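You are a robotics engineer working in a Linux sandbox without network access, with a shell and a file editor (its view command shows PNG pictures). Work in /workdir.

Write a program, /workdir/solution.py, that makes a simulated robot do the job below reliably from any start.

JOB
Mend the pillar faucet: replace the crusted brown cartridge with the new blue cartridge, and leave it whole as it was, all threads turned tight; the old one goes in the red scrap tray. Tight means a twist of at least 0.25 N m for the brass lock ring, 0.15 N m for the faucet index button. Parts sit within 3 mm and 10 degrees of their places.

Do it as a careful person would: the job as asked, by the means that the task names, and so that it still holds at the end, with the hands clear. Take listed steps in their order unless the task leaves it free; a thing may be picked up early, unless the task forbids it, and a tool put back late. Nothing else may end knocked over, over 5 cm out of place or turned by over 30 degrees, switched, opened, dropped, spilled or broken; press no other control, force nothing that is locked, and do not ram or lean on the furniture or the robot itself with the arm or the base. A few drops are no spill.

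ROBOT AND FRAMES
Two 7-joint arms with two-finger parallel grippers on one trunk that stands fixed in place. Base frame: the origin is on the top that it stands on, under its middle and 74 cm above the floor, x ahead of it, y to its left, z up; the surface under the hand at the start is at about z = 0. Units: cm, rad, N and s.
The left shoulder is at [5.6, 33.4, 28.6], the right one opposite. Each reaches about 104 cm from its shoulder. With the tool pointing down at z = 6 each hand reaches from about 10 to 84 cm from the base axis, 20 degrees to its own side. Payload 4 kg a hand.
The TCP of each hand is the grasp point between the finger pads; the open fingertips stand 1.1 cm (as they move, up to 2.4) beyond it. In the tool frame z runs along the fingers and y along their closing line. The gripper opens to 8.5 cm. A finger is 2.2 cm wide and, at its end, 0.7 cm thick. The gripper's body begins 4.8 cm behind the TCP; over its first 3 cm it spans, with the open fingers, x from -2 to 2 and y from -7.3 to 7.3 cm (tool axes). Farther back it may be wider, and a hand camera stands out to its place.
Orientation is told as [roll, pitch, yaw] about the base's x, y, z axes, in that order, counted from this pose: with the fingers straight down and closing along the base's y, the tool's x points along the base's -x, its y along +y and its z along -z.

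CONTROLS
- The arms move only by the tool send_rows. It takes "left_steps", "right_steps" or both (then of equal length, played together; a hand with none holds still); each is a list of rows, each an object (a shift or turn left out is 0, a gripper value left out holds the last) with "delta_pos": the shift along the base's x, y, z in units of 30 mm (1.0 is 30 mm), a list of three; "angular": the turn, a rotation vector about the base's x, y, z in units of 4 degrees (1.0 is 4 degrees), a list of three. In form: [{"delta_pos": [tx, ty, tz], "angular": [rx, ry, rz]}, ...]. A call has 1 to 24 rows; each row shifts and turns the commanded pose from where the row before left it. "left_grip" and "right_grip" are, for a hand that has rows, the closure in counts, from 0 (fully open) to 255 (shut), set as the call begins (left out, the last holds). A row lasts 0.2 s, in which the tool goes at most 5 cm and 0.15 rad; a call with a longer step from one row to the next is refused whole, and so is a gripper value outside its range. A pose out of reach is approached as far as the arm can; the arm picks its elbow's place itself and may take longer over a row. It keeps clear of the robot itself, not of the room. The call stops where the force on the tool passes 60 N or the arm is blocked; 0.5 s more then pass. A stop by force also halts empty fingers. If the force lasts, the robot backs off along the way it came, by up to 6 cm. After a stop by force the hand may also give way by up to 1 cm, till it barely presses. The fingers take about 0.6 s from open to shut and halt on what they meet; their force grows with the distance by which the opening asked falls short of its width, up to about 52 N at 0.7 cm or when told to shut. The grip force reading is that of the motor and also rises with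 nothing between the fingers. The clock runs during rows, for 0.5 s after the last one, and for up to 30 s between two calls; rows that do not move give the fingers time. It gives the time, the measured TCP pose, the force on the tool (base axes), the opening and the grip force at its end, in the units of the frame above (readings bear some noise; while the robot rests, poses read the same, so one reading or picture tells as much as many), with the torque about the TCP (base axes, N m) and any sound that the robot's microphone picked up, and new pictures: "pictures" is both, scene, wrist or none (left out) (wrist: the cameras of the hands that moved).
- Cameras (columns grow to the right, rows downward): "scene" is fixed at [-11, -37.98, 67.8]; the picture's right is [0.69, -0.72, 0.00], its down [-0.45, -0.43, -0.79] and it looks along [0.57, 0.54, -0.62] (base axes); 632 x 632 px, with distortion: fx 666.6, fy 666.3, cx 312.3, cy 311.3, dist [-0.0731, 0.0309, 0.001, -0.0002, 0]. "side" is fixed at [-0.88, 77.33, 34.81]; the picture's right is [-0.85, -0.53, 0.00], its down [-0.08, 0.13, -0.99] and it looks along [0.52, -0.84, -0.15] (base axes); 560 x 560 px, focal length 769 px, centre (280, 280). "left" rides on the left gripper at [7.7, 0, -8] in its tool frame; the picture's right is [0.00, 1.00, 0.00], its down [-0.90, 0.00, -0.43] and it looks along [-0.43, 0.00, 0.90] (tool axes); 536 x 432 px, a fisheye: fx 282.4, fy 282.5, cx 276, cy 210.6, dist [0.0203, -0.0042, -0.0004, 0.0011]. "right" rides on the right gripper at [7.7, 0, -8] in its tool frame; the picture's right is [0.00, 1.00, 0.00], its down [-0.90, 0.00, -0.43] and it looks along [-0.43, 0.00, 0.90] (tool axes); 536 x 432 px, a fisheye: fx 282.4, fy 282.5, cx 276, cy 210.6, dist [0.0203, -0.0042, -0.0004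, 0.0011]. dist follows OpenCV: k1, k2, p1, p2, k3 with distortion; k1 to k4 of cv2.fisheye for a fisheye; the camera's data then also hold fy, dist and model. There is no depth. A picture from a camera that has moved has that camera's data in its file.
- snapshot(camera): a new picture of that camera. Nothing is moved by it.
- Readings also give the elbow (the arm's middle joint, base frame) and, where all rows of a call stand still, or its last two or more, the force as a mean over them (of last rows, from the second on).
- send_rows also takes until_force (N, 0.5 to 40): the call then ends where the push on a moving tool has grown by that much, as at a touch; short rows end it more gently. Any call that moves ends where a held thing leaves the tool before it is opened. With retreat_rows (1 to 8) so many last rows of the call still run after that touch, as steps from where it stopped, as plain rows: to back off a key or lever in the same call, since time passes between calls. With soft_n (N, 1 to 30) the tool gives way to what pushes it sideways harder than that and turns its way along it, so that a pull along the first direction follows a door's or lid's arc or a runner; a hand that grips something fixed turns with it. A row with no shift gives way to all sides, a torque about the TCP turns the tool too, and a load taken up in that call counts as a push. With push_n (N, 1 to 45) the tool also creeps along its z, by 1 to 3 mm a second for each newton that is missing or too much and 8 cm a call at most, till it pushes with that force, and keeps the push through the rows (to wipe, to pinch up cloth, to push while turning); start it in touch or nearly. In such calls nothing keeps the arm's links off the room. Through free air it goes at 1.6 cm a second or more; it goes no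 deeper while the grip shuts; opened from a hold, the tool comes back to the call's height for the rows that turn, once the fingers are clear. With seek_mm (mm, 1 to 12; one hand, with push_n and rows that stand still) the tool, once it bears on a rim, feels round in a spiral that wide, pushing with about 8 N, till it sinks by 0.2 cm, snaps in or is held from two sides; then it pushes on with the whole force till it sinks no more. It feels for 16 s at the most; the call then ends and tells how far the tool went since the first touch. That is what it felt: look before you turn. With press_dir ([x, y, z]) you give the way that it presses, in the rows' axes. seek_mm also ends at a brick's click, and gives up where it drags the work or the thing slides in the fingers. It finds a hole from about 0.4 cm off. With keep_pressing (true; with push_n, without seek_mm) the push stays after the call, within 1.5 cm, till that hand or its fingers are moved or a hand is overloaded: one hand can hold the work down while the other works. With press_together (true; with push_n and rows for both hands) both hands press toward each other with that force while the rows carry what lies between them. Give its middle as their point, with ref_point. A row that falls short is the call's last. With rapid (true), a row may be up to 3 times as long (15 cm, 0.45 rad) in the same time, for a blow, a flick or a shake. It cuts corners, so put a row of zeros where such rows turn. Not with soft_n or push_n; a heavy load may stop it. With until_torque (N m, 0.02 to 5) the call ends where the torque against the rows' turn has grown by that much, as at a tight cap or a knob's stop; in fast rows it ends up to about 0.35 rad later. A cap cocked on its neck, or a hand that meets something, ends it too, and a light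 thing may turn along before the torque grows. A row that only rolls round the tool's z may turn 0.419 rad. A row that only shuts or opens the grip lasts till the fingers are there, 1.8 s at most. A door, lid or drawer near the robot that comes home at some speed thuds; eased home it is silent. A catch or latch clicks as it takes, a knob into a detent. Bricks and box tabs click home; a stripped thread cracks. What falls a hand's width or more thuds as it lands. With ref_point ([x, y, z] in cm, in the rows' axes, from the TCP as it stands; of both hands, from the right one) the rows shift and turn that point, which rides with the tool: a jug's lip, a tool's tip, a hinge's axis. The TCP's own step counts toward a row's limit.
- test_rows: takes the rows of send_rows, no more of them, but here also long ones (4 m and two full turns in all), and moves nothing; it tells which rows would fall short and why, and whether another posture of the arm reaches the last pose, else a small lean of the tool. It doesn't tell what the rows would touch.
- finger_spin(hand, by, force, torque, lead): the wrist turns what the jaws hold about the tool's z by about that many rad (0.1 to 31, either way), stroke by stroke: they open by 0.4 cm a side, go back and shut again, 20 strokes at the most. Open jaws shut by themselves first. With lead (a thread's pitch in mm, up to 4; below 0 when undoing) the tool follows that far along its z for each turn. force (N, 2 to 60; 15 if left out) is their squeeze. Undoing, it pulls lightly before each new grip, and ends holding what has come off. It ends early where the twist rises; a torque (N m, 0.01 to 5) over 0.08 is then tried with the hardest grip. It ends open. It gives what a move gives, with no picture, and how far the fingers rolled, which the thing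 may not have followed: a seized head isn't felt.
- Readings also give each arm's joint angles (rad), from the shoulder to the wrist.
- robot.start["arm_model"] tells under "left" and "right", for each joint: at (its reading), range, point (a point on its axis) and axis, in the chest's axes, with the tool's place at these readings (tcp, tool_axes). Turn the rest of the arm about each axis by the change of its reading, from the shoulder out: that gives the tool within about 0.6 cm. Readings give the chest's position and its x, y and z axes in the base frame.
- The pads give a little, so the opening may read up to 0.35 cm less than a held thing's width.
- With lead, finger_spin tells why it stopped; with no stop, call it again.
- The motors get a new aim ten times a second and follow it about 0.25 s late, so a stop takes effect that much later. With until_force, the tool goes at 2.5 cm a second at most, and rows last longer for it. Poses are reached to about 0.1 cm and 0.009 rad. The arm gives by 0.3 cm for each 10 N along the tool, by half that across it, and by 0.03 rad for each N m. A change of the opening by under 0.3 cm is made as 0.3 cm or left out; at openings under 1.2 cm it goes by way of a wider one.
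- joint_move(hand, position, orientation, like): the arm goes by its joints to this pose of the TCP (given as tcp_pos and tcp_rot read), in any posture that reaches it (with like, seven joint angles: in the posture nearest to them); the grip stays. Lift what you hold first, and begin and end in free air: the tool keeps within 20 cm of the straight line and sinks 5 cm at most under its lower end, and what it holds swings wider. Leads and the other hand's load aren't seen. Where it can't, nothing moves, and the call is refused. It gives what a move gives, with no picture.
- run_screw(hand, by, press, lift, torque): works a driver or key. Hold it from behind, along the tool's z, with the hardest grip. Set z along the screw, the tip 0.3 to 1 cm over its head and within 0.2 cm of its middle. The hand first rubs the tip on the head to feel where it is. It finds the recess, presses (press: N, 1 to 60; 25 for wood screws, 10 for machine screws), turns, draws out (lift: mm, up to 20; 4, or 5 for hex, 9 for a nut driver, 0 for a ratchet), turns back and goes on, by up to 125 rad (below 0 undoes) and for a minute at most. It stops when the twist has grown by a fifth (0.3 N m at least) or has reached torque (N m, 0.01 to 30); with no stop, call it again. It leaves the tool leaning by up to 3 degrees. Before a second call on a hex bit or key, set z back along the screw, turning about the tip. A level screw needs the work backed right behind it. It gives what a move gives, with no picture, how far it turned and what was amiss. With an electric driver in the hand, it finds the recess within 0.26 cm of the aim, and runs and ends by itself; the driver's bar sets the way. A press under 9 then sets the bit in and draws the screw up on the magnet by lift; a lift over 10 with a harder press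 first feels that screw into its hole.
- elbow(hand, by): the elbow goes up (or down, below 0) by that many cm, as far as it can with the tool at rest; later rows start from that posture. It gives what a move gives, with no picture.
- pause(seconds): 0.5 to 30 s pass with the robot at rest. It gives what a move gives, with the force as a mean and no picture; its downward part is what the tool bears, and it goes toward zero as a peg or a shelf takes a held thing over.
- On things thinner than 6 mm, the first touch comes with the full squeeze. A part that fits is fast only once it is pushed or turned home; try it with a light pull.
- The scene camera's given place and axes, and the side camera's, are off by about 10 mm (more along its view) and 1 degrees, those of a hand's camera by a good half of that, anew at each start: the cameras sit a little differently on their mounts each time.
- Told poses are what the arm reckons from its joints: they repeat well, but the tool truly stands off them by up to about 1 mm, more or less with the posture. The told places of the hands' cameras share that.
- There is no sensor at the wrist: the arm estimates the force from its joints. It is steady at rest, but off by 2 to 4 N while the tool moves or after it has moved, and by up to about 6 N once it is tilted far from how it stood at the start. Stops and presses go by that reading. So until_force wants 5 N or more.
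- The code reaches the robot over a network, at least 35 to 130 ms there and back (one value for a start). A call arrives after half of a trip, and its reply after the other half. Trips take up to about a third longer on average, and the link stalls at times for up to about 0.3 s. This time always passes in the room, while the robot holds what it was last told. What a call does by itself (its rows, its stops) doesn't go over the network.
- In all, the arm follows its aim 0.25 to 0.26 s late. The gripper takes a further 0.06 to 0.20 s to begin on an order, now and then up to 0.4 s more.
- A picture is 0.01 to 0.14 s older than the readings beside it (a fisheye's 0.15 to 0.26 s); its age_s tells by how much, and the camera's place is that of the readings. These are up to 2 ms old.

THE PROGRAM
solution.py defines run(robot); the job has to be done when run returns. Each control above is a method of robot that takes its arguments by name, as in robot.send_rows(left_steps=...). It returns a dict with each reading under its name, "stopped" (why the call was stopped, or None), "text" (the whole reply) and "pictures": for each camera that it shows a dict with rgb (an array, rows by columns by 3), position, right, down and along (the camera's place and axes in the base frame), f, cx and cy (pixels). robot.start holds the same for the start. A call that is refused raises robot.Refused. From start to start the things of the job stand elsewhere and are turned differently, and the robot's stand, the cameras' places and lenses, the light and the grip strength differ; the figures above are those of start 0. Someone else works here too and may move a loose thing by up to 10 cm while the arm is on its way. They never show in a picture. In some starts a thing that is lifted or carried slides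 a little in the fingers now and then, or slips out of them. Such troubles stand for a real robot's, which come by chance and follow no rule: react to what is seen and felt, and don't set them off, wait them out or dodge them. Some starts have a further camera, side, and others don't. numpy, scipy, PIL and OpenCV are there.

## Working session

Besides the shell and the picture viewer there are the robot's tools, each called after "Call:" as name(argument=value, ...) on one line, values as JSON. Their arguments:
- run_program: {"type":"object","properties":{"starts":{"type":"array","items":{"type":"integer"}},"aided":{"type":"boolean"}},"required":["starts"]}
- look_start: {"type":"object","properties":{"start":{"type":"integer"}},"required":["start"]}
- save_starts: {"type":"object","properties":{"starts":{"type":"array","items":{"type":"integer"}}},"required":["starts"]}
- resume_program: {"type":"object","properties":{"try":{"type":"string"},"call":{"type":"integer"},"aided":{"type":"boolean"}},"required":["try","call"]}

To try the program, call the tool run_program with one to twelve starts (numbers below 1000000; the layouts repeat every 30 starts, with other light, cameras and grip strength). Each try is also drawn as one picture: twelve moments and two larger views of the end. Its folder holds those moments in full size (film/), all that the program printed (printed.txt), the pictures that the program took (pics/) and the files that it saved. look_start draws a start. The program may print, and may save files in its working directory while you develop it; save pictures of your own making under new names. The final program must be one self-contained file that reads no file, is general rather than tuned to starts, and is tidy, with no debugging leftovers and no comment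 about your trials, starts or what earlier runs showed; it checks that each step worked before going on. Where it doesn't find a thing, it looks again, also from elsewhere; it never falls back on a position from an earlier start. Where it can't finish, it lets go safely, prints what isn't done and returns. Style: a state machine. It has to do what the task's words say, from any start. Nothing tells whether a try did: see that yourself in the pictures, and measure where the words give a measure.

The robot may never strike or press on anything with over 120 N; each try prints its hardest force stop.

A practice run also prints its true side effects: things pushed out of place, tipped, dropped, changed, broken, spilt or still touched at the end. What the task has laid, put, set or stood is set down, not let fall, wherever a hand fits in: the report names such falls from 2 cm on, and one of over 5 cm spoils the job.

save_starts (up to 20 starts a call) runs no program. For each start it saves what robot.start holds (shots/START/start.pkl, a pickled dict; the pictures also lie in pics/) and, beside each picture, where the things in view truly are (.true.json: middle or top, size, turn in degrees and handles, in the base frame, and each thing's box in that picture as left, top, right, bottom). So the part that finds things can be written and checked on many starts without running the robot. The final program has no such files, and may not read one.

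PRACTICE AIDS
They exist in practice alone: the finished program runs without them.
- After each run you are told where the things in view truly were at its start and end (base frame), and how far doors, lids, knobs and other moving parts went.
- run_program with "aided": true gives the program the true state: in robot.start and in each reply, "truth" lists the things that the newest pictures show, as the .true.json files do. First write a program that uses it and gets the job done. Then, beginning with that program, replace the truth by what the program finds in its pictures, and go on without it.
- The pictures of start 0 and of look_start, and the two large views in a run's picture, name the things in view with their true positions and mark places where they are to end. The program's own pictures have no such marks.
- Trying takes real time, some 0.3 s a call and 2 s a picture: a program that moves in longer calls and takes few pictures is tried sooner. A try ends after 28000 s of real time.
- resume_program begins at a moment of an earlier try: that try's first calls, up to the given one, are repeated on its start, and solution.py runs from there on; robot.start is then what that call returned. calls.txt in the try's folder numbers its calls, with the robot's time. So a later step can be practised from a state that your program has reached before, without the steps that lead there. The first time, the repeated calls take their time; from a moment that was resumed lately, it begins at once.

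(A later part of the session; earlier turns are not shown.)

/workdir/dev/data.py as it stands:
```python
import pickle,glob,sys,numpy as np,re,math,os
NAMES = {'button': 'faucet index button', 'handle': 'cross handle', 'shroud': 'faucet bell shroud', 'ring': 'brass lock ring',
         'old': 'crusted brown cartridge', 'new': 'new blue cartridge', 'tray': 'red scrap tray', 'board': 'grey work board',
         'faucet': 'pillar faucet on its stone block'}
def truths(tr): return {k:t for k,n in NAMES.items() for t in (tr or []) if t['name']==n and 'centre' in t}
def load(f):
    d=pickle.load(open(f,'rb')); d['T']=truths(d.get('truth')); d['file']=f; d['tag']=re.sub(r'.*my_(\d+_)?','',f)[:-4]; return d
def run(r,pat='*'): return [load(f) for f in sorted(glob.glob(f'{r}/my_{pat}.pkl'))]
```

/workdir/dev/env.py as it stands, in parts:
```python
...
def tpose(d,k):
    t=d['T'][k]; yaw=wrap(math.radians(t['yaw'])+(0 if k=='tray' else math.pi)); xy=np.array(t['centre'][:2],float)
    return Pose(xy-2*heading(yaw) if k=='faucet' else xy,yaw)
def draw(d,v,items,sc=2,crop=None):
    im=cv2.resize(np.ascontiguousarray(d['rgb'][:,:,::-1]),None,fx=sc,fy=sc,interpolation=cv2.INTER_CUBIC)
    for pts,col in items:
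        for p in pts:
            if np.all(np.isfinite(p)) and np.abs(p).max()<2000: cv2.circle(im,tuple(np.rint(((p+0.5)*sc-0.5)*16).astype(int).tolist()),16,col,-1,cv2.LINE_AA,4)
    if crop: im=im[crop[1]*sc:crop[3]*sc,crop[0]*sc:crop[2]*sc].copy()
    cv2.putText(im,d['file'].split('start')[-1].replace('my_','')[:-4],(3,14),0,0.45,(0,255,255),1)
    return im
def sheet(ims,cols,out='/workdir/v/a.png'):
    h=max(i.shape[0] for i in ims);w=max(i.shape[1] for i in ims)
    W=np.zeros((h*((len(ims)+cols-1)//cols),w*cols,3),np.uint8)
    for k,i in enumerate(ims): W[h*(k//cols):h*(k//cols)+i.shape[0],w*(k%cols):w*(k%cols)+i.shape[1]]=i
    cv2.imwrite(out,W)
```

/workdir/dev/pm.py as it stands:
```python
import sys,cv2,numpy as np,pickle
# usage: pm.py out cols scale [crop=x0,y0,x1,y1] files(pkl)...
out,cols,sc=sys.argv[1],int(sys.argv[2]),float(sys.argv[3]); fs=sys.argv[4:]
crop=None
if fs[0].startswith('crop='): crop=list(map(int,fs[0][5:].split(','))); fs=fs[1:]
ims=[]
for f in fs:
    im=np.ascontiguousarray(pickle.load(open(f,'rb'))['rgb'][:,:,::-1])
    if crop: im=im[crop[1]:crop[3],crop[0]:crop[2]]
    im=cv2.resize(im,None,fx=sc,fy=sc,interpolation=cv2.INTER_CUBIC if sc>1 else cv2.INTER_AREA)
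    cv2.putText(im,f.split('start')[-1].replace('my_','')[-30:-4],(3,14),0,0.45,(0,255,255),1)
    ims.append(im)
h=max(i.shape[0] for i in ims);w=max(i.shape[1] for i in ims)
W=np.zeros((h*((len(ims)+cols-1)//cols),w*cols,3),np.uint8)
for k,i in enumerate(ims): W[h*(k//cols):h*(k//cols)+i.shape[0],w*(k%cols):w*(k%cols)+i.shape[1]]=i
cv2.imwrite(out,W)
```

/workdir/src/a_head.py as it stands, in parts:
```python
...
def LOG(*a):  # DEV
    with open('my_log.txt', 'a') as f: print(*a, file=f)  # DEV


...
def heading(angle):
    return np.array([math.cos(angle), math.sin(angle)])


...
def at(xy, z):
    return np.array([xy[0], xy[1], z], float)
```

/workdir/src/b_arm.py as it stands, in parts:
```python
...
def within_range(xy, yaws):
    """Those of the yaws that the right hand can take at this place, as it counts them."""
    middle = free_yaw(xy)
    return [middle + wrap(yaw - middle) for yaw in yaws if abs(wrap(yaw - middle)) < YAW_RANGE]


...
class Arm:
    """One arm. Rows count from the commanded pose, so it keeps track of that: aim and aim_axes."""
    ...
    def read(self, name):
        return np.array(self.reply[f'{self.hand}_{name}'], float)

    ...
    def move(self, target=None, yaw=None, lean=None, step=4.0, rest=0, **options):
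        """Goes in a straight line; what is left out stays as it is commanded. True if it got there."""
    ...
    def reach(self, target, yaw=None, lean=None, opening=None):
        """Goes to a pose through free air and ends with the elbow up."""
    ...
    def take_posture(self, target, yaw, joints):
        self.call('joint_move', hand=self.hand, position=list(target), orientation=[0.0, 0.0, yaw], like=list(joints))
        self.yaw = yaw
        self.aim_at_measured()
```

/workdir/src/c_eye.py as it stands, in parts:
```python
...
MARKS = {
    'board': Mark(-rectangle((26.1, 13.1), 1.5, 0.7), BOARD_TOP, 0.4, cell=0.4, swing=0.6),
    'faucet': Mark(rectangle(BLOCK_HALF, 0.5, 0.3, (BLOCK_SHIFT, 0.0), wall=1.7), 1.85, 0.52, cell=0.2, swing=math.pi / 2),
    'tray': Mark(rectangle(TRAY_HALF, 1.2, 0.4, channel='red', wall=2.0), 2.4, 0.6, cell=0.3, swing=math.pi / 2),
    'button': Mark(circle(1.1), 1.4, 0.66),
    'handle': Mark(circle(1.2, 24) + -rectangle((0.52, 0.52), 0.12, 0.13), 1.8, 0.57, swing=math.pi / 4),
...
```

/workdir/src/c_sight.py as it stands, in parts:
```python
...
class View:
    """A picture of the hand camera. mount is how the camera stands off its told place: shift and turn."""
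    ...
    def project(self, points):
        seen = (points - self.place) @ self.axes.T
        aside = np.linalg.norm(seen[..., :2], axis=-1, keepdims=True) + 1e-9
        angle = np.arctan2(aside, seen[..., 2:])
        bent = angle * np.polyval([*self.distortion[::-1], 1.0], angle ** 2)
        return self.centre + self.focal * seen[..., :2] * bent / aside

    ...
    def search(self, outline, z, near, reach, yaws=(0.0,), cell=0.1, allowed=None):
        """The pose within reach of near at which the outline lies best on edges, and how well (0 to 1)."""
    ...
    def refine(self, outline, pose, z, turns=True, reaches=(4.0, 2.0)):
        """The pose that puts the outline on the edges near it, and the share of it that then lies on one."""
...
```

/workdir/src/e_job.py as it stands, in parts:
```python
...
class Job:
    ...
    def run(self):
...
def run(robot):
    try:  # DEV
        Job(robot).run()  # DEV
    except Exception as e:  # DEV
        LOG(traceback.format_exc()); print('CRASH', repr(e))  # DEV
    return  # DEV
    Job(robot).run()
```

Call:
run_program(starts=[11,8,3,22], aided=true)

```text
start 11: the program ran to its end; ended at 647 s after 419 calls; force stops 0; side effects: none; picture: runs/021_start11/film.png
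truly, at the start (base frame, cm): pillar faucet on its stone block middle [31.1, 13.2, 5.4], turned -94.0 degrees; new blue cartridge middle [23.6, 37.1, 4.8], turned -125.0 degrees; cross handle middle [30.9, 11.2, 12.8], turned -94.0 degrees; faucet bell shroud middle [30.9, 11.2, 10.3], turned -94.0 degrees; faucet index button middle [30.9, 11.2, 14.4], turned -94.0 degrees; red scrap tray top [23.9, -3.4, 1.2], turned -94.0 degrees; faucet leaflet middle [56.0, 12.2, 13.3], turned -88.0 degrees; red scrap tray middle [23.9, -3.4, 2.0], turned -94.0 degrees; grey work board middle [28.5, 13.3, 0.4], turned -94.0 degrees; left sliding door middle [75.0, 17.0, 29.5], slid to 51.9 (shut 0.0, open 51.9)
truly, at the end (base frame, cm): pillar faucet on its stone block middle [31.1, 13.2, 5.4], turned -94.0 degrees; new blue cartridge middle [20.1, 29.6, 4.8], turned -125.0 degrees; cross handle middle [19.6, 21.5, 1.7], turned -46.0 degrees; brass lock ring middle [28.1, 28.1, 1.7], turned -159.0 degrees; faucet bell shroud middle [35.9, -1.7, 2.3], turned -89.0 degrees; faucet index button middle [19.9, 12.5, 1.5], turned -70.0 degrees; crusted brown cartridge middle [24.1, -3.2, 5.2], turned -89.0 degrees; red scrap tray top [24.0, -3.4, 1.2], turned -94.0 degrees; grey work board middle [28.5, 13.4, 0.4], turned -94.0 degrees; red scrap tray middle [24.0, -3.4, 2.0], turned -94.0 degrees; faucet leaflet middle [56.0, 12.2, 13.3], turned -88.0 degrees
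truly, parts that move: left sliding door slides from 0 (shut) to 519 (open) mm: 519 at the start, 519 to 519 on the way, 519 at the end
!! PICK new a place is out of reach
!! PICK new a place is out of reach
!! PICK new a place is out of reach
!! PICK new a place is out of reach
!! PICK new a place is out of reach
!! PICK new a place is out of reach
!! PICK new a place is out of reach
!! PICK new a place is out of reach
!! PICK new a place is out of reach
!! PICK new a place is out of reach
!! PICK new a place is out of reach
!! PICK new a place is out of reach
Stopped because a place is out of reach. Not done: fit the new cartridge, fit the lock ring, fit the bell shroud, fit the cross handle, fit the index button.

start 8: the program ran to its end; ended at 748 s after 486 calls; force stops 0; side effects: none; picture: runs/021_start8/film.png
truly, at the start (base frame, cm): pillar faucet on its stone block middle [31.2, 15.7, 5.4], turned -111.0 degrees; new blue cartridge middle [16.3, 22.9, 4.8], turned -153.0 degrees; cross handle middle [30.4, 13.8, 12.8], turned -111.0 degrees; faucet bell shroud middle [30.4, 13.8, 10.3], turned -111.0 degrees; faucet index button middle [30.4, 13.8, 14.4], turned -111.0 degrees; red scrap tray top [25.4, -2.2, 1.2], turned -89.0 degrees; faucet leaflet middle [54.5, 12.2, 13.3], turned -88.0 degrees; red scrap tray middle [25.4, -2.2, 2.0], turned -89.0 degrees; left sliding door middle [75.0, 17.0, 29.5], slid to 51.9 (shut 0.0, open 51.9); grey work board middle [28.7, 14.9, 0.4], turned -89.0 degrees
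truly, at the end (base frame, cm): pillar faucet on its stone block middle [31.2, 15.6, 5.4], turned -111.0 degrees; new blue cartridge middle [30.5, 13.8, 10.7], turned -112.0 degrees; cross handle middle [30.5, 13.8, 12.8], turned -112.0 degrees; faucet bell shroud middle [30.5, 13.8, 10.3], turned -111.0 degrees; faucet index button middle [30.5, 13.8, 14.4], turned -162.0 degrees; crusted brown cartridge middle [25.5, -2.2, 5.2], turned -120.0 degrees; red scrap tray top [25.4, -2.1, 1.2], turned -89.0 degrees; grey work board middle [28.8, 14.9, 0.4], turned -89.0 degrees; faucet leaflet middle [54.5, 12.2, 13.3], turned -88.0 degrees; red scrap tray middle [25.4, -2.1, 2.0], turned -89.0 degrees; left sliding door middle [75.0, 17.0, 29.5], slid to 51.9 (shut 0.0, open 51.9)
truly, parts that move: left sliding door slides from 0 (shut) to 519 (open) mm: 519 at the start, 519 to 519 on the way, 519 at the end

start 3: the program ran to its end; ended at 906 s after 609 calls; force stops 0; side effects: none; picture: runs/021_start3/film.png
truly, at the start (base frame, cm): pillar faucet on its stone block middle [32.9, 11.3, 5.4], turned -115.0 degrees; new blue cartridge middle [23.4, 26.8, 4.8], turned 47.0 degrees; cross handle middle [32.0, 9.5, 12.8], turned -115.0 degrees; faucet bell shroud middle [32.0, 9.5, 10.3], turned -115.0 degrees; faucet index button middle [32.0, 9.5, 14.4], turned -115.0 degrees; red scrap tray top [26.5, -4.9, 1.2], turned -95.0 degrees; faucet leaflet middle [61.2, 15.4, 13.3], turned -88.0 degrees; grey work board middle [31.5, 11.8, 0.4], turned -95.0 degrees; red scrap tray middle [26.5, -4.9, 2.0], turned -95.0 degrees; left sliding door middle [80.0, 17.0, 29.5], slid to 51.9 (shut 0.0, open 51.9)
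truly, at the end (base frame, cm): pillar faucet on its stone block middle [32.8, 11.2, 5.4], turned -116.0 degrees; new blue cartridge middle [31.9, 9.4, 10.7], turned -116.0 degrees; cross handle middle [32.0, 9.4, 12.8], turned -116.0 degrees; faucet bell shroud middle [31.9, 9.4, 10.3], turned -116.0 degrees; faucet index button middle [31.9, 9.4, 14.4], turned 162.0 degrees; crusted brown cartridge middle [26.6, -4.5, 5.2], turned -125.0 degrees; red scrap tray top [26.6, -4.8, 1.2], turned -95.0 degrees; grey work board middle [31.5, 11.8, 0.4], turned -95.0 degrees; red scrap tray middle [26.6, -4.8, 2.0], turned -95.0 degrees; faucet leaflet middle [61.2, 15.4, 13.3], turned -88.0 degrees
truly, parts that move: left sliding door slides from 0 (shut) to 519 (open) mm: 519 at the start, 519 to 519 on the way, 519 at the end
!! PICK new it is not clear how the new cartridge is turned
!! PICK new it is not clear how the new cartridge is turned
!! PICK new it is not clear how the new cartridge is turned
!! PICK new it is not clear how the new cartridge is turned

start 22: the program ran to its end; ended at 713 s after 477 calls; force stops 0; side effects: none; picture: runs/021_start22/film.png
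truly, at the start (base frame, cm): pillar faucet on its stone block middle [26.4, 1.2, 5.4], turned -97.0 degrees; new blue cartridge middle [25.3, 17.7, 4.8], turned -12.0 degrees; cross handle middle [26.2, -0.7, 12.8], turned -97.0 degrees; faucet bell shroud middle [26.2, -0.7, 10.3], turned -97.0 degrees; faucet index button middle [26.2, -0.7, 14.4], turned -97.0 degrees; crusted brown cartridge middle [26.2, -0.7, 10.7], turned -97.0 degrees; red scrap tray top [23.9, -18.1, 1.2], turned -91.0 degrees; faucet leaflet middle [55.0, -2.5, 13.3], turned -94.0 degrees; left sliding door middle [75.0, 2.0, 29.5], slid to 51.9 (shut 0.0, open 51.9); red scrap tray middle [23.9, -18.1, 2.0], turned -91.0 degrees; grey work board middle [27.6, -1.1, 0.4], turned -91.0 degrees
truly, at the end (base frame, cm): pillar faucet on its stone block middle [26.3, 1.0, 5.4], turned -98.0 degrees; new blue cartridge middle [26.1, -0.9, 10.7], turned -99.0 degrees; cross handle middle [26.0, -0.9, 12.8], turned -98.0 degrees; faucet bell shroud middle [26.0, -0.9, 10.3], turned -97.0 degrees; faucet index button middle [26.0, -0.9, 14.4], turned -172.0 degrees; crusted brown cartridge middle [23.9, -17.9, 5.2], turned -90.0 degrees; red scrap tray top [23.9, -18.1, 1.2], turned -91.0 degrees; grey work board middle [27.6, -1.1, 0.4], turned -91.0 degrees; red scrap tray middle [23.9, -18.1, 2.0], turned -91.0 degrees; faucet leaflet middle [55.0, -2.5, 13.3], turned -94.0 degrees
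truly, parts that move: left sliding door slides from 0 (shut) to 519 (open) mm: 519 at the start, 519 to 519 on the way, 519 at the end
```

```bash
cd /workdir && ls runs/021_start11 | head -20 && grep -n '^==\|^!!' runs/021_start11/my_log.txt | head -30; awk '/^== pick_new/{c++} c>=1 && c<=2' runs/021_start11/my_log.txt | cut -c1-210 | head -90
```

```text
calls.txt
film
film.png
my_000_survey_button.pkl
my_001_survey_button.pkl
my_002_survey_button.pkl
my_003_survey_button.pkl
my_004_survey_button.pkl
my_005_take_off_button.pkl
my_006_put_away_button.pkl
my_007_put_away_button.pkl
my_008_take_off_handle.pkl
my_009_put_away_handle.pkl
my_010_put_away_handle.pkl
my_011_take_off_shroud.pkl
my_012_put_away_shroud.pkl
my_013_put_away_shroud.pkl
my_014_take_off_ring.pkl
my_015_put_away_ring.pkl
my_016_put_away_ring.pkl
1:== survey_button
50:== take_off_button
88:== put_away_button
105:== take_off_handle
121:== put_away_handle
137:== take_off_shroud
156:== put_away_shroud
172:== take_off_ring
210:== put_away_ring
226:== take_off_old
248:== put_away_old
265:== pick_new
283:== put_away_new
298:== pick_new
318:!! PICK new a place is out of reach
319:== recover_new
324:== pick_new
346:!! PICK new a place is out of reach
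347:== recover_new
352:== pick_new
375:!! PICK new a place is out of reach
376:== recover_new
381:== pick_new
403:!! PICK new a place is out of reach
404:== recover_new
409:== pick_new
432:!! PICK new a place is out of reach
433:== recover_new
438:== pick_new
460:!! PICK new a place is out of reach
== pick_new
[307.9] r n=2 d=[0.0 0.0 6.4] w=-0.00 o=None: p=[24.02 -3.11 19.5] rot=[0.0 0.0 -0.524] F=[0.9 0.3 -0.7] Tz=0.07 w=3.92 gf=0.1 j7=1.52 e=[13 -26 69]
[310.9] r n=11 d=[-0.22 40.33 0.0] w=-1.29 o=3.0: p=[23.9 37.25 19.4] rot=[-0.005 0.195 -1.819] F=[-0.6 -1.2 -0.8] Tz=0.19 w=2.93 gf=0.0 j7=0.031 e=[15 1 52]
[312.1] r n=3 d=[0.0 0.0 0.0] w=0.00 o=None: p=[23.88 37.3 19.49] rot=[-0.006 0.199 -1.817] F=[-0.7 -1.2 -0.6] Tz=0.14 w=2.97 gf=0.0 j7=0.033 e=[15 1 52]
   look 20
     find tray [19.42  8.74] 1.5 fit 0.20 NO
     find new [23.7 37.3] -0.0 fit 0.91 
     find new [23.67 37.32] -0.0 fit 0.91 
[313.4] r n=2 d=[-0.25 -0.33 -6.8] w=0.00 o=4.0: p=[23.62 36.87 12.73] rot=[-0.006 0.199 -1.817] F=[0.1 0.0 -0.9] Tz=0.17 w=3.96 gf=0.0 j7=0.052 e=[14 2 51]
[314.6] r n=3 d=[0.0 0.0 0.0] w=0.00 o=None: p=[23.62 36.86 12.69] rot=[-0.006 0.199 -1.817] F=[-0.3 0.1 -1.0] Tz=0.12 w=3.92 gf=0.0 j7=0.052 e=[14 2 51]
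   look 21
     find new [23.67 37.22] -0.0 fit 0.86 
   seen new [23.65 37.23] -180.0
[315.5] r n=1 d=[-0.02 -0.09 0.0] w=-0.00 o=None: p=[23.62 36.86 12.68] rot=[-0.006 0.199 -1.817] F=[-0.2 0.1 -1.0] Tz=0.13 w=3.92 gf=0.0 j7=0.052 e=[14 2 51]
[316.7] r n=3 d=[0.0 0.0 -4.93] w=-0.00 o=None: p=[23.56 36.83 7.75] rot=[-0.006 0.197 -1.817] F=[1.4 0.2 -0.5] Tz=0.26 w=3.96 gf=0.1 j7=0.056 e=[14 3 49]
[317.7] r n=2 d=[0.0 0.0 -0.7] w=-0.00 o=None: p=[23.63 36.82 7.06] rot=[-0.006 0.197 -1.817] F=[1.4 -0.9 -0.5] Tz=0.24 w=3.92 gf=0.0 j7=0.058 e=[14 3 49]
[318.9] r n=1 d=[0.0 0.0 0.0] w=0.00 o=0.0: p=[23.63 36.82 7.1] rot=[-0.004 0.197 -1.817] F=[1.5 -0.8 -0.2] Tz=0.25 w=2.09 gf=51.0 j7=0.058 e=[14 3 49]
[320.1] r n=3 d=[0.0 0.0 3.0] w=-0.00 o=None: p=[23.6 36.8 10.11] rot=[-0.006 0.197 -1.817] F=[0.0 0.4 -1.4] Tz=0.1 w=2.09 gf=51.0 j7=0.052 e=[14 2 50]
== put_away_new
[321.3] r n=3 d=[0.0 0.0 9.43] w=-0.00 o=None: p=[23.62 36.79 19.45] rot=[-0.004 0.193 -1.817] F=[0.0 -0.4 -1.8] Tz=0.11 w=2.09 gf=51.3 j7=0.038 e=[14 1 52]
[322.6] r n=3 d=[-3.5 -7.57 0.0] w=-0.00 o=None: p=[20.05 29.26 19.5] rot=[-0.005 0.197 -1.817] F=[0.4 -0.8 -1.0] Tz=0.12 w=2.09 gf=50.2 j7=0.021 e=[12 -6 60]
[323.8] r n=3 d=[0.0 0.0 0.0] w=0.00 o=None: p=[20.07 29.27 19.48] rot=[-0.005 0.197 -1.817] F=[0.4 -0.9 -0.9] Tz=0.11 w=2.09 gf=51.0 j7=0.021 e=[12 -6 60]
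   look 22
     T new blue cartridge [20.1, 29.5, 17.1] -125.0 tilt 1
     find tray [13.42  1.24] 1.14 fit 0.35 NO
[325.3] r n=3 d=[0.0 -0.0 -11.13] w=-0.00 o=None: p=[20.1 29.25 8.37] rot=[-0.005 0.199 -1.817] F=[-0.3 -0.2 -0.9] Tz=0.27 w=2.09 gf=50.7 j7=0.045 e=[12 -2 56]
[327.9] r n=11 d=[0.0 0.0 -2.1] w=-0.00 o=None: p=[20.1 29.31 7.11] rot=[-0.005 0.197 -1.817] F=[0.5 0.0 0.6] Tz=0.22 w=2.09 gf=50.9 j7=0.045 e=[12 -1 56]
     | stopped in row 10 (right hand): the force on the tool changed by as much as was asked; the commanded pose now lies on the row's line, as far along as 
[328.9] r n=1 d=[0.0 0.0 0.0] w=0.00 o=3.0: p=[20.1 29.3 7.1] rot=[-0.005 0.197 -1.817] F=[0.5 -0.1 0.2] Tz=0.22 w=2.99 gf=0.1 j7=0.045 e=[12 -1 56]
[330.2] r n=3 d=[0.0 0.0 5.59] w=-0.00 o=None: p=[20.12 29.26 12.71] rot=[-0.004 0.199 -1.817] F=[0.3 0.2 -0.4] Tz=0.06 w=2.99 gf=0.0 j7=0.035 e=[12 -4 58]
[331.4] r n=3 d=[0.0 0.0 0.0] w=0.00 o=None: p=[20.11 29.26 12.66] rot=[-0.005 0.197 -1.817] F=[0.3 0.2 -0.7] Tz=0.06 w=2.99 gf=0.0 j7=0.035 e=[12 -4 58]
   look 23
     T new blue cartridge [20.1, 29.6, 4.8] -125.0 tilt 0
== pick_new
[332.5] r n=2 d=[0.0 0.0 6.8] w=-0.00 o=None: p=[20.07 29.24 19.45] rot=[-0.006 0.197 -1.819] F=[-0.5 -0.2 -2.1] Tz=0.07 w=2.99 gf=0.1 j7=0.023 e=[12 -6 60]
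[334.7] r n=8 d=[0.11 0.45 0.0] w=-0.80 o=3.0: p=[20.19 29.76 19.51] rot=[0.004 -0.003 -2.618] F=[0.6 0.0 -0.3] Tz=0.17 w=2.99 gf=0.1 j7=-0.73 e=[11 0 54]
[335.9] r n=3 d=[0.0 0.0 0.0] w=0.00 o=None: p=[20.18 29.75 19.52] rot=[0.002 -0.003 -2.615] F=[0.5 -0.2 -0.3] Tz=0.17 w=2.99 gf=0.0 j7=-0.728 e=[11 0 54]
   look 24
     find tray [23.32 -2.36] 1.5 fit 0.71 
     find new [20.05 29.66] -0.0 fit 0.84 
     find new [20.05 29.61] -0.0 fit 0.85 
[337.9] r n=5 d=[8.32 -16.16 0.0] w=-0.00 o=None: p=[28.5 13.56 19.54] rot=[-0.004 -0.002 -2.615] F=[-0.1 1.1 -1.5] Tz=0.07 w=2.99 gf=0.1 j7=-0.456 e=[13 -11 64]
[341.2] r n=8 d=[0.0 0.0 0.0] w=3.14 o=None: p=[28.44 13.62 19.44] rot=[0.002 0.0 0.527] F=[0.1 0.0 -0.7] Tz=0.08 w=2.99 gf=0.0 j7=1.88 e=[36 -17 54]
[344.0] r elbow: p=[28.43 13.6 19.48] rot=[-0.002 -0.002 0.525] F=[1.0 -0.4 -1.0] Tz=0.13 w=2.99 gf=0.0 j7=2.414 e=[20 -14 63]
[345.9] r n=5 d=[-8.32 16.21 0.0] w=0.00 o=None: p=[20.13 29.81 19.49] rot=[-0.002 -0.002 0.525] F=[0.1 0.3 -1.2] Tz=0.19 w=2.99 gf=0.1 j7=2.222 e=[17 -1 54]
[346.8] r n=2 d=[-0.0 -0.0 -6.8] w=0.00 o=None: p=[20.15 29.78 17.18] rot=[-0.002 0.0 0.525] F=[0.3 0.9 -0.9] Tz=0.19 w=2.99 gf=0.0 j7=2.215 e=[17 -1 54]
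     | right hand out of reach, approached as far as the arm can: row 1 (row 1: the arm would meet the other arm; short by 1.1 cm and 0.0 rad)
[347.6] r n=2 d=[-0.0 -0.07 -4.48] w=-0.00 o=None: p=[20.15 29.78 17.19] rot=[-0.002 -0.002 0.525] F=[0.4 1.2 -0.8] Tz=0.19 w=2.99 gf=0.1 j7=2.215 e=[17 -1 54]
     | right hand out of reach, approached as far as the arm can: row 1 (row 1: the arm would meet the other arm; short by 2.2 cm and 0.0 rad)
[348.4] r n=2 d=[-0.0 -0.07 -4.49] w=-0.00 o=None: p=[20.15 29.78 17.2] rot=[0.0 -0.002 0.525] F=[0.4 1.0 -0.8] Tz=0.18 w=2.99 gf=0.1 j7=2.215 e=[17 -1 54]
     | right hand out of reach, approached as far as the arm can: row 1 (row 1: the arm would meet the other arm; short by 2.3 cm and 0.0 rad)
[349.2] r n=2 d=[-0.0 -0.07 -4.5] w=-0.00 o=None: p=[20.15 29.78 17.19] rot=[-0.002 -0.002 0.525] F=[0.3 1.1 -0.9] Tz=0.18 w=2.99 gf=0.1 j7=2.215 e=[17 -1 54]
     | right hand out of reach, approached as far as the arm can: row 1 (row 1: the arm would meet the other arm; short by 2.3 cm and 0.0 rad)
!! PICK new a place is out of reach
== recover_new
[350.3] r n=3 d=[0.0 0.0 0.0] w=0.00 o=None: p=[20.15 29.79 17.19] rot=[-0.002 -0.002 0.525] F=[0.2 1.0 -0.9] Tz=0.18 w=2.99 gf=0.2 j7=2.215 e=[17 -1 54]
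   look 25
[351.2] r n=1 d=[0.0 0.0 0.0] w=0.00 o=3.0: p=[20.15 29.78 17.19] rot=[-0.002 -0.002 0.525] F=[0.3 1.1 -0.8] Tz=0.18 w=2.99 gf=0.0 j7=2.215 e=[17 -1 54]
[352.2] r n=2 d=[0.0 0.0 2.31] w=0.00 o=None: p=[20.15 29.77 19.53] rot=[0.0 -0.002 0.525] F=[0.0 1.9 -1.0] Tz=0.16 w=2.99 gf=0.0 j7=2.22 e=[17 -1 54]
```

```bash
cd /workdir && for s in 3 8 22; do echo "--- $s"; grep -h 'label\|calibrated\|rests\|proud\|twist \|^!!\|T new' runs/021_start$s/my_log.txt | cut -c1-150; done
```

```text
--- 3
     T new blue cartridge [23.4, 26.8, 4.8] 47.0 tilt 0
   calibrated [-3.6400e-01 -3.1300e-01  5.9300e-01  2.0000e-03 -4.0000e-03 -1.0000e-03
     label [ 2  1  1  1  1  0  0  0  0  0  0  0  0  0  0  0  0  2  6 10 12 12  9  5]
!! PICK new it is not clear how the new cartridge is turned
     label [ 2  0  0  0  0  0  0  0  0  0  0  0  0  0  0  0  0  2  6 10 12 12  9  5]
!! PICK new it is not clear how the new cartridge is turned
     label [ 2  1  2  2  2  1  0  0  0  0  0  0  0  0  0  0  0  2  6 10 13 13 10  6]
!! PICK new it is not clear how the new cartridge is turned
     label [ 2  1  0  0  0  0  0  0  0  0  0  0  0  0  0  0  0  2  6  9 12 12  9  6]
!! PICK new it is not clear how the new cartridge is turned
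     label [ 6  2  0  0  0  0  0  0  0  0  0  0  0  0  0  0  0  4  8 12 16 18 14 10]
     T new blue cartridge [31.7, 9.3, 15.9] -115.0 tilt 0
   rests new 0.03
     T new blue cartridge [31.9, 9.3, 13.1] -115.0 tilt 0
   proud new 0.57
   proud new 0.14
     T new blue cartridge [32.0, 9.3, 10.8] -115.0 tilt 1
   rests ring -0.01
   twist ring 0.42
   proud ring -0.09
   rests shroud 0.06
   proud shroud 0.14
   proud shroud -0.01
   rests handle 0.01
   proud handle 0.06
   rests button 0.09
   twist button 0.36
   proud button 0.04
--- 8
     T new blue cartridge [16.3, 22.9, 4.8] -153.0 tilt 0
   calibrated [-3.3000e-02  6.4900e-01  7.3500e-01  1.0000e-03 -2.0000e-03 -4.0000e-03
     label [0 0 0 0 2 4 6 7 8 6 4 2 1 1 1 1 0 0 0 0 0 0 0 0]
     T new blue cartridge [30.4, 13.5, 15.9] -111.0 tilt 1
   rests new 0.03
     T new blue cartridge [30.5, 13.6, 13.1] -111.0 tilt 1
   proud new 0.53
   proud new 0.17
     T new blue cartridge [30.5, 13.8, 10.8] -111.0 tilt 2
   rests ring 0.04
   twist ring 0.98
   proud ring -0.07
     T new blue cartridge [30.5, 13.7, 10.7] -112.0 tilt 0
   rests shroud -0.02
   proud shroud 0.15
   proud shroud 0.04
   rests handle -0.03
   proud handle 0.08
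   rests button 0.06
   twist button 0.01
   twist button 0.25
   proud button 0.08
--- 22
     T new blue cartridge [25.3, 17.7, 4.8] -12.0 tilt 0
   calibrated [-3.6000e-02 -6.7000e-02  5.6200e-01  5.0000e-03 -6.0000e-03  4.0000e-03
     label [ 0  0  0  0  0  0  0  0  0  0  0  0  0  3  7 10 11 12  9  5  3  2  0  0]
     T new blue cartridge [26.1, -0.9, 15.9] -97.0 tilt 0
   rests new -0.25
     T new blue cartridge [26.2, -0.9, 12.8] -97.0 tilt 0
   proud new 0.16
   proud new 0.14
     T new blue cartridge [26.2, -0.9, 10.8] -97.0 tilt 0
   rests ring 0.05
   twist ring 0.1
   twist ring 0.69
   proud ring -0.06
     T new blue cartridge [26.1, -0.9, 10.7] -99.0 tilt 0
   rests shroud 0.01
   proud shroud 0.13
   proud shroud 0.02
   rests handle 0.05
   proud handle 0.09
   rests button 0.01
   twist button 0.34
   proud button 0.09
```

```bash
cd /workdir && awk '/^== pick_new/{c++} c==1 || c==5' runs/021_start3/my_log.txt | grep 'look\|find new\|seen\|label\|^==' | cut -c1-110 | head -40; grep -B14 -A3 'twist ring' runs/021_start8/my_log.txt | cut -c1-200
```

```text
== pick_new
   look 20
     find new [23.33 26.85] -0.0 fit 0.85 
     find new [23.29 26.8 ] -0.0 fit 0.84 
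   look 21
     find new [22.79 26.5 ] -0.0 fit 0.77 
   seen new [22.75 26.48] -180.0
   look 22
     find new [23.19 27.  ] -0.0 fit 0.83 
   seen new [23.3  26.89] -180.0
   look 23
     find new [23.39 27.1 ] -0.0 fit 0.71 
   seen new [23.38 26.93] -180.0
   look 24
     find new [23.29 26.9 ] -0.0 fit 0.73 
   seen new [23.41 26.91] -180.0
   look 25
     find new [23.39 26.8 ] -0.0 fit 0.73 
   seen new [23.39 26.79] -180.0
     label [ 2  1  1  1  1  0  0  0  0  0  0  0  0  0  0  0  0  2  6 10 12 12  9  5]
== recover_new
   look 26
== pick_new
   look 48
     find new [23.31 26.8 ] -0.0 fit 0.83 
     find new [23.38 26.82] -0.0 fit 0.83 
   look 49
     find new [23.28 26.82] -0.0 fit 0.77 
   seen new [23.27 26.81] -180.0
   look 50
     find new [23.18 27.02] -0.0 fit 0.83 
   seen new [23.32 26.89] -180.0
   look 51
     find new [23.38 26.92] -0.0 fit 0.76 
   seen new [23.42 26.91] -180.0
   look 52
     find new [23.48 26.82] -0.0 fit 0.65 
   seen new [23.4  26.85] -180.0
   look 53
     find new [23.48 26.82] -0.0 fit 0.74 
[500.5] r n=1 d=[0.0 0.0 0.0] w=0.00 o=4.0200000000000005: p=[30.53 13.72 11.67] rot=[0.0 -0.001 -0.054] F=[-1.4 0.3 0.9] Tz=0.0 w=4.43 gf=19.5 j7=1.33 e=[36 -16 52]
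[502.7] r n=6 d=[0.0 0.0 -0.07] w=-2.23 o=None: p=[30.42 13.66 11.58] rot=[-0.003 0.0 -2.291] F=[-0.8 -1.9 1.9] Tz=0.05 w=4.43 gf=19.0 j7=0.134 e=[11 -4 59]
[503.7] r n=1 d=[0.0 0.0 0.0] w=0.00 o=5.470000000000001: p=[30.47 13.75 11.69] rot=[-0.004 0.0 -2.285] F=[-1.5 0.7 0.5] Tz=-0.04 w=5.4 gf=0.1 j7=0.136 e=[11 -4 59]
[505.1] r n=4 d=[0.0 0.0 0.0] w=1.23 o=None: p=[30.58 13.76 11.74] rot=[0.005 0.0 -1.053] F=[-1.5 -0.9 1.0] Tz=0.04 w=5.4 gf=0.0 j7=0.761 e=[25 -12 60]
[506.8] r n=1 d=[0.0 0.0 0.0] w=0.00 o=0.0: p=[30.48 13.66 11.61] rot=[0.0 -0.002 -1.054] F=[-2.5 -1.4 1.6] Tz=0.13 w=4.32 gf=39.3 j7=0.763 e=[25 -12 60]
[508.0] r n=3 d=[0.0 0.0 0.0] w=0.00 o=None: p=[30.49 13.66 11.61] rot=[-0.002 -0.002 -1.054] F=[-2.5 -1.9 1.4] Tz=0.14 w=4.32 gf=39.6 j7=0.763 e=[25 -12 60]
[511.8] r n=24 d=[0.0 0.0 -0.05] w=-1.68 o=None: p=[30.43 13.67 11.58] rot=[0.0 -0.003 -2.081] F=[-4.2 -0.6 2.5] Tz=-0.43 w=4.32 gf=39.6 j7=-0.099 e=[21 -10 61]
     | stopped in row 16 (right hand): the torque grew by the amount asked; the commanded pose is now the measured one
[513.0] r n=3 d=[0.0 0.0 0.0] w=0.00 o=None: p=[30.43 13.67 11.58] rot=[0.0 -0.002 -2.075] F=[-3.8 0.3 3.0] Tz=-0.38 w=4.32 gf=39.9 j7=-0.094 e=[21 -10 61]
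[514.2] r n=3 d=[0.0 0.0 0.0] w=-0.04 o=None: p=[30.43 13.66 11.58] rot=[0.0 -0.002 -2.1] F=[-2.4 0.2 2.4] Tz=0.46 w=4.32 gf=39.8 j7=-0.115 e=[21 -10 61]
[515.3] r n=3 d=[0.0 0.0 0.0] w=-0.04 o=None: p=[30.43 13.66 11.58] rot=[0.0 -0.002 -2.136] F=[-1.1 0.9 1.8] Tz=0.21 w=4.32 gf=39.9 j7=-0.145 e=[21 -10 61]
[516.5] r n=3 d=[0.0 0.0 0.0] w=-0.04 o=None: p=[30.43 13.66 11.58] rot=[-0.001 0.0 -2.171] F=[-0.9 1.0 2.0] Tz=1.02 w=4.32 gf=39.1 j7=-0.175 e=[20 -10 61]
[517.5] r n=1 d=[0.0 0.0 0.0] w=0.00 o=5.470000000000001: p=[30.42 13.68 11.58] rot=[0.0 0.0 -2.189] F=[-0.2 0.0 1.2] Tz=0.03 w=5.43 gf=0.0 j7=-0.19 e=[20 -10 61]
[518.6] r n=3 d=[0.0 0.0 0.0] w=0.00 o=None: p=[30.43 13.67 11.57] rot=[0.0 0.0 -2.189] F=[-0.2 0.0 1.5] Tz=0.04 w=5.43 gf=0.0 j7=-0.19 e=[20 -10 61]
   twist ring 0.98
[519.6] r n=1 d=[0.0 0.0 0.0] w=0.00 o=6.0: p=[30.43 13.67 11.57] rot=[0.0 0.0 -2.189] F=[0.0 -0.1 1.4] Tz=0.02 w=5.97 gf=0.1 j7=-0.19 e=[20 -10 61]
[520.6] r n=2 d=[0.0 0.0 3.08] w=-0.00 o=None: p=[30.47 13.7 14.7] rot=[-0.002 0.0 -2.189] F=[-1.5 0.7 -0.9] Tz=0.0 w=5.97 gf=0.1 j7=-0.187 e=[20 -11 62]
[521.6] r n=1 d=[0.0 0.0 0.0] w=0.00 o=2.8: p=[30.47 13.71 14.7] rot=[-0.002 0.0 -2.189] F=[-1.7 0.5 -1.1] Tz=0.0 w=2.75 gf=0.1 j7=-0.187 e=[20 -11 62]
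```

```bash
cd /workdir && cat > dev/tw.py <<'E'
import sys,re,glob
for r in sys.argv[1:]:
    L=open(r+'/my_log.txt').read().split('\n')
    for i,l in enumerate(L):
        if l.startswith('   twist'):
            j=i-1
            while 'o=0.0' not in L[j]: j-=1
            seq=[]
            for m in L[j:i]:
                g=re.search(r'rot=\[\S+ \S+ (\S+)\].*Tz=(\S+) w=(\S+) gf=(\S+)',m)
                if g: seq.append((float(g[1]),float(g[2]),float(g[4])))
                elif 'stopped' in m: seq.append('S')
            y0=next((s for k,s in enumerate(seq[:-1]) if seq[k+1]=='S'),seq[0])[0]
            print(r[5:],l.strip(),f'gf{seq[1][2]:.0f}',' '.join(s if s=='S' else f'{(y0-s[0]+3.14159)%6.28318-3.14159:.3f}:{s[1]}' for s in seq[1:]))
E
python dev/tw.py runs/021_*; grep -h -i 'heard' runs/021_*/my_log.txt | sort | uniq -c
```

```text
021_start22 twist ring 0.1 gf40 -0.603:-0.09 0.000:0.18 S -0.002:0.18 0.034:0.24 0.077:0.23 0.118:0.16 0.157:0.14 0.198:0.16 0.236:0.09 0.281:0.01 0.316:0.15 0.318:0.05 0.318:0.05
021_start22 twist ring 0.69 gf39 -0.098:0.03 0.000:-0.21 S -0.006:-0.14 0.021:0.64 0.038:-0.05 0.040:-0.05
021_start22 twist button 0.34 gf40 -0.942:0.01 0.000:-0.08 S -0.005:0.04 0.026:0.25 0.070:0.32 0.107:0.39 0.115:0.06 0.115:0.05
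021_start3 twist ring 0.42 gf44 -0.898:0.06 0.000:0.36 S -0.003:-0.13 0.028:0.62 0.039:0.2 0.039:0.2
021_start3 twist button 0.36 gf44 -1.224:0.06 0.000:-0.2 S -0.004:0.03 0.019:0.26 0.059:0.28 0.097:0.35 0.138:0.44 0.147:0.09 0.147:0.08
021_start8 twist ring 0.98 gf40 -1.027:0.14 0.000:-0.43 S -0.006:-0.38 0.019:0.46 0.055:0.21 0.090:1.02 0.108:0.03 0.108:0.04
021_start8 twist button 0.01 gf39 -0.616:-0.13 0.000:0.03 S 0.000:0.03 0.031:0.06 0.073:0.1 0.114:0.07 0.155:0.0 0.190:0.06 0.231:0.09 0.270:0.1 0.311:0.07 0.319:0.07 0.319:0.06
021_start8 twist button 0.25 gf40 -0.551:0.02 0.000:-0.05 S 0.000:-0.03 0.026:0.25 0.070:0.26 0.103:0.34 0.113:0.08 0.113:0.09
      4      | heard: pop
      3      | heard: snap
```

```bash
cd /workdir && python dev/pm.py v/a.png 3 1 runs/021_start3/my_02[1-5]_*.pkl runs/021_start3/my_049_*.pkl
```

```text
(no output)
```

View /workdir/v/a.png

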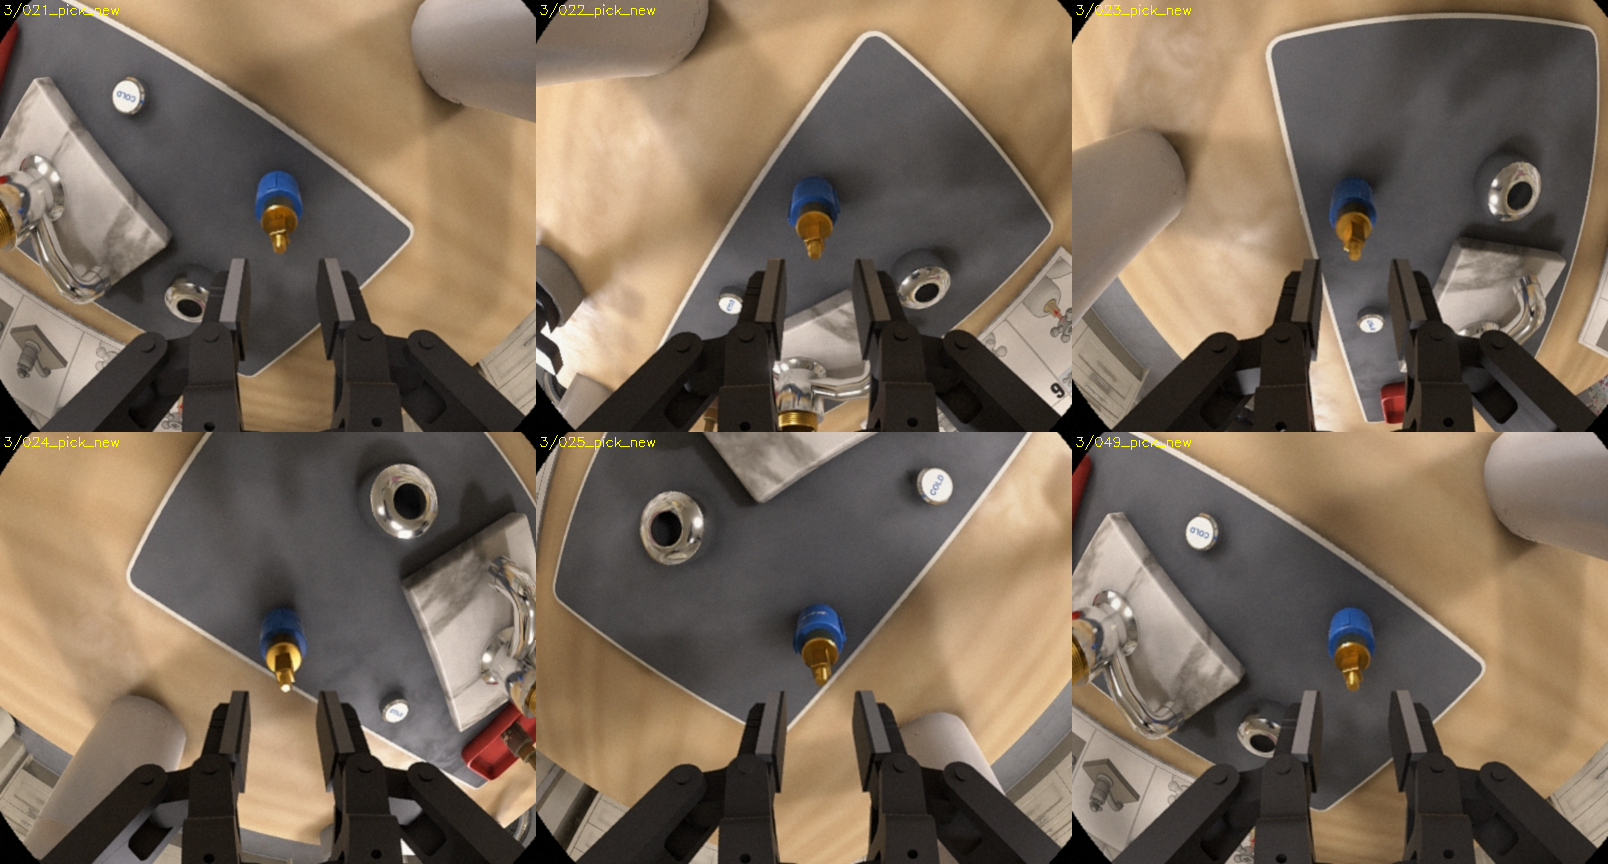

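```bash
cd /workdir && cat > dev/t10.py <<'E'
from env import *
ims=[]
for n in (21,27,34,41,49,22):
  for d in run('runs/021_start3',f'{n:03d}_*'):
    v=View(d,d['mount']); m=MARKS['new']; t=tpose(d,'new'); c=v.project(at(t.xy,4.0)).astype(int)
    p,fit=v.search(m.outline,5.8,t.xy,1.5); q=v.refine(m.outline,p,5.8,False)[0]
    print(n,d['tcp'],d['age_s'],np.round(p.xy-t.xy,2),round(fit,2),np.round(q.xy-t.xy,2))
    ims.append(draw(d,v,[(v.project(m.outline.at(q,5.8,v.place)[0]),(0,0,255)),(v.project(m.outline.at(t,5.8,v.place)[0]),(0,255,0))],4,(c[0]-50,c[1]-50,c[0]+50,c[1]+50)))
sheet(ims,3)
E
python dev/t10.py; grep -B7 'look 21$' runs/021_start3/my_log.txt | cut -c1-180
```

```text
21 [23.36 27.06 12.71] 0.208 [-0.6 -0.3] 0.77 [-0.64 -0.32]
27 [23.39 27.1  19.49] 0.214 [-0.1  0.1] 0.84 [-0.11  0.11]
34 [23.24 27.   19.48] 0.204 [-0.1  0.1] 0.83 [-0.12  0.12]
41 [23.16 26.9  19.52] 0.207 [0. 0.] 0.82 [-0.11  0.12]
49 [23.14 26.88 12.7 ] 0.234 [-0.2  0. ] 0.77 [-0.13  0.01]
22 [23.37 27.11 12.71] 0.236 [-0.2  0.3] 0.83 [-0.09  0.09]
     find tray [32.18  0.58] 1.9 fit 0.30 NO
     find new [23.33 26.85] -0.0 fit 0.85 
     find new [23.29 26.8 ] -0.0 fit 0.84 
[313.7] r n=12 d=[-0.14 -0.04 0.0] w=1.57 o=None: p=[23.33 27.1 19.52] rot=[0.007 -0.004 0.529] F=[-1.0 -2.0 -0.7] Tz=0.01 w=2.93 gf=0.2 j7=2.185 e=[21 -4 55]
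[314.8] r elbow: p=[23.3 27.11 19.49] rot=[0.005 -0.002 0.527] F=[1.7 -0.3 0.6] Tz=-0.04 w=2.93 gf=0.1 j7=2.239 e=[20 -4 56]
[315.8] r n=2 d=[0.0 0.0 -6.8] w=-0.00 o=None: p=[23.39 27.06 12.68] rot=[0.001 -0.003 0.525] F=[0.4 1.3 0.4] Tz=-0.07 w=2.93 gf=0.1 j7=2.213 e=[20 -3 54]
[317.0] r n=3 d=[0.0 0.0 0.0] w=0.00 o=None: p=[23.36 27.06 12.71] rot=[0.003 -0.002 0.525] F=[0.5 0.8 0.4] Tz=-0.04 w=2.93 gf=0.1 j7=2.213 e=[20 -3 54]
   look 21
```

View /workdir/v/a.png

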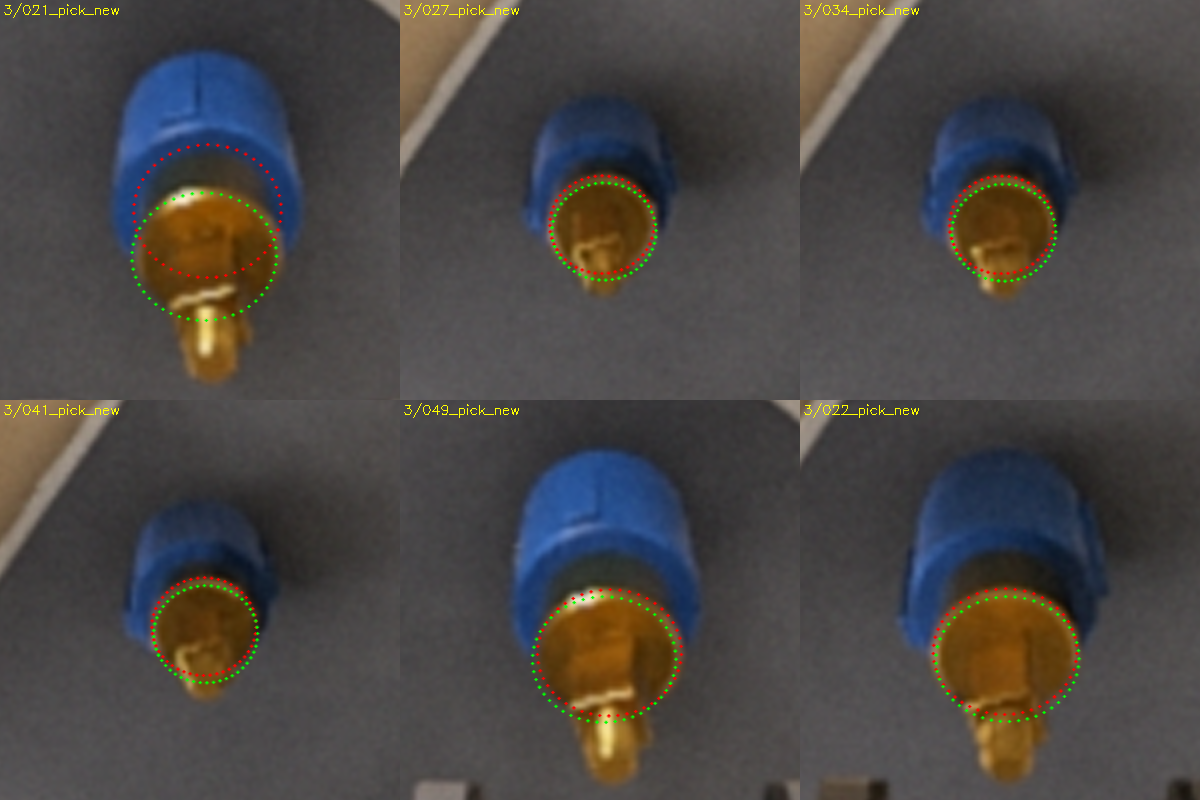

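```bash
cd /workdir && cat src/a_head.py src/b_arm.py > solution.py && cat >> solution.py <<'E'

def run(robot):
    arm, helper = Arm(robot, 'right'), Arm(robot, 'left')
    helper.move((36.0, 60.0, 36.0))
    arm.take_posture((29.0, 8.0, 32.0), 0.0, (0.91, 0.4, -0.22, 1.32, 0.09, 1.43, 2.01))
    first = True
    for name, col, dirs in (('L', np.array([5.6, 33.4]), (-0.25, -0.6, -1.0)), ('C', np.zeros(2), (0.0, 0.7)), ('R', np.array([5.6, -33.4]), (0.7,))):
        for a in dirs:
            for cam in (0.0, 0.7, 1.57):
                out = []
                yaw = a + cam if name != 'L' else a - cam
                for z in (19.5, 12.7, 8.3, 3.2):
                    p0 = at(col + 22 * heading(a), z)
                    try:
                        arm.reach(at(p0, 19.5), within_range(p0, [yaw, yaw + 0.5, yaw - .5])[0])
                    except (Trouble, IndexError) as t:
                        out.append('x'); continue
                    rows = [(p0 - arm.aim, np.zeros(3))] + [(-0.5 * at(heading(a), 0), np.zeros(3))] * 23
                    r = robot.test_rows(right_steps=[{'delta_pos': (s / 3).tolist()} for s, t in rows])
                    LOG(r['text'])
                    import re
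                    m = re.search(r'row (\d+)', r['text'])
                    out.append(22 - 0.5 * (int(m[1]) - 1) if m else None)
                print(name, a, round(arm.yaw - a, 2), out)
E
echo ok
```

```text
ok
```

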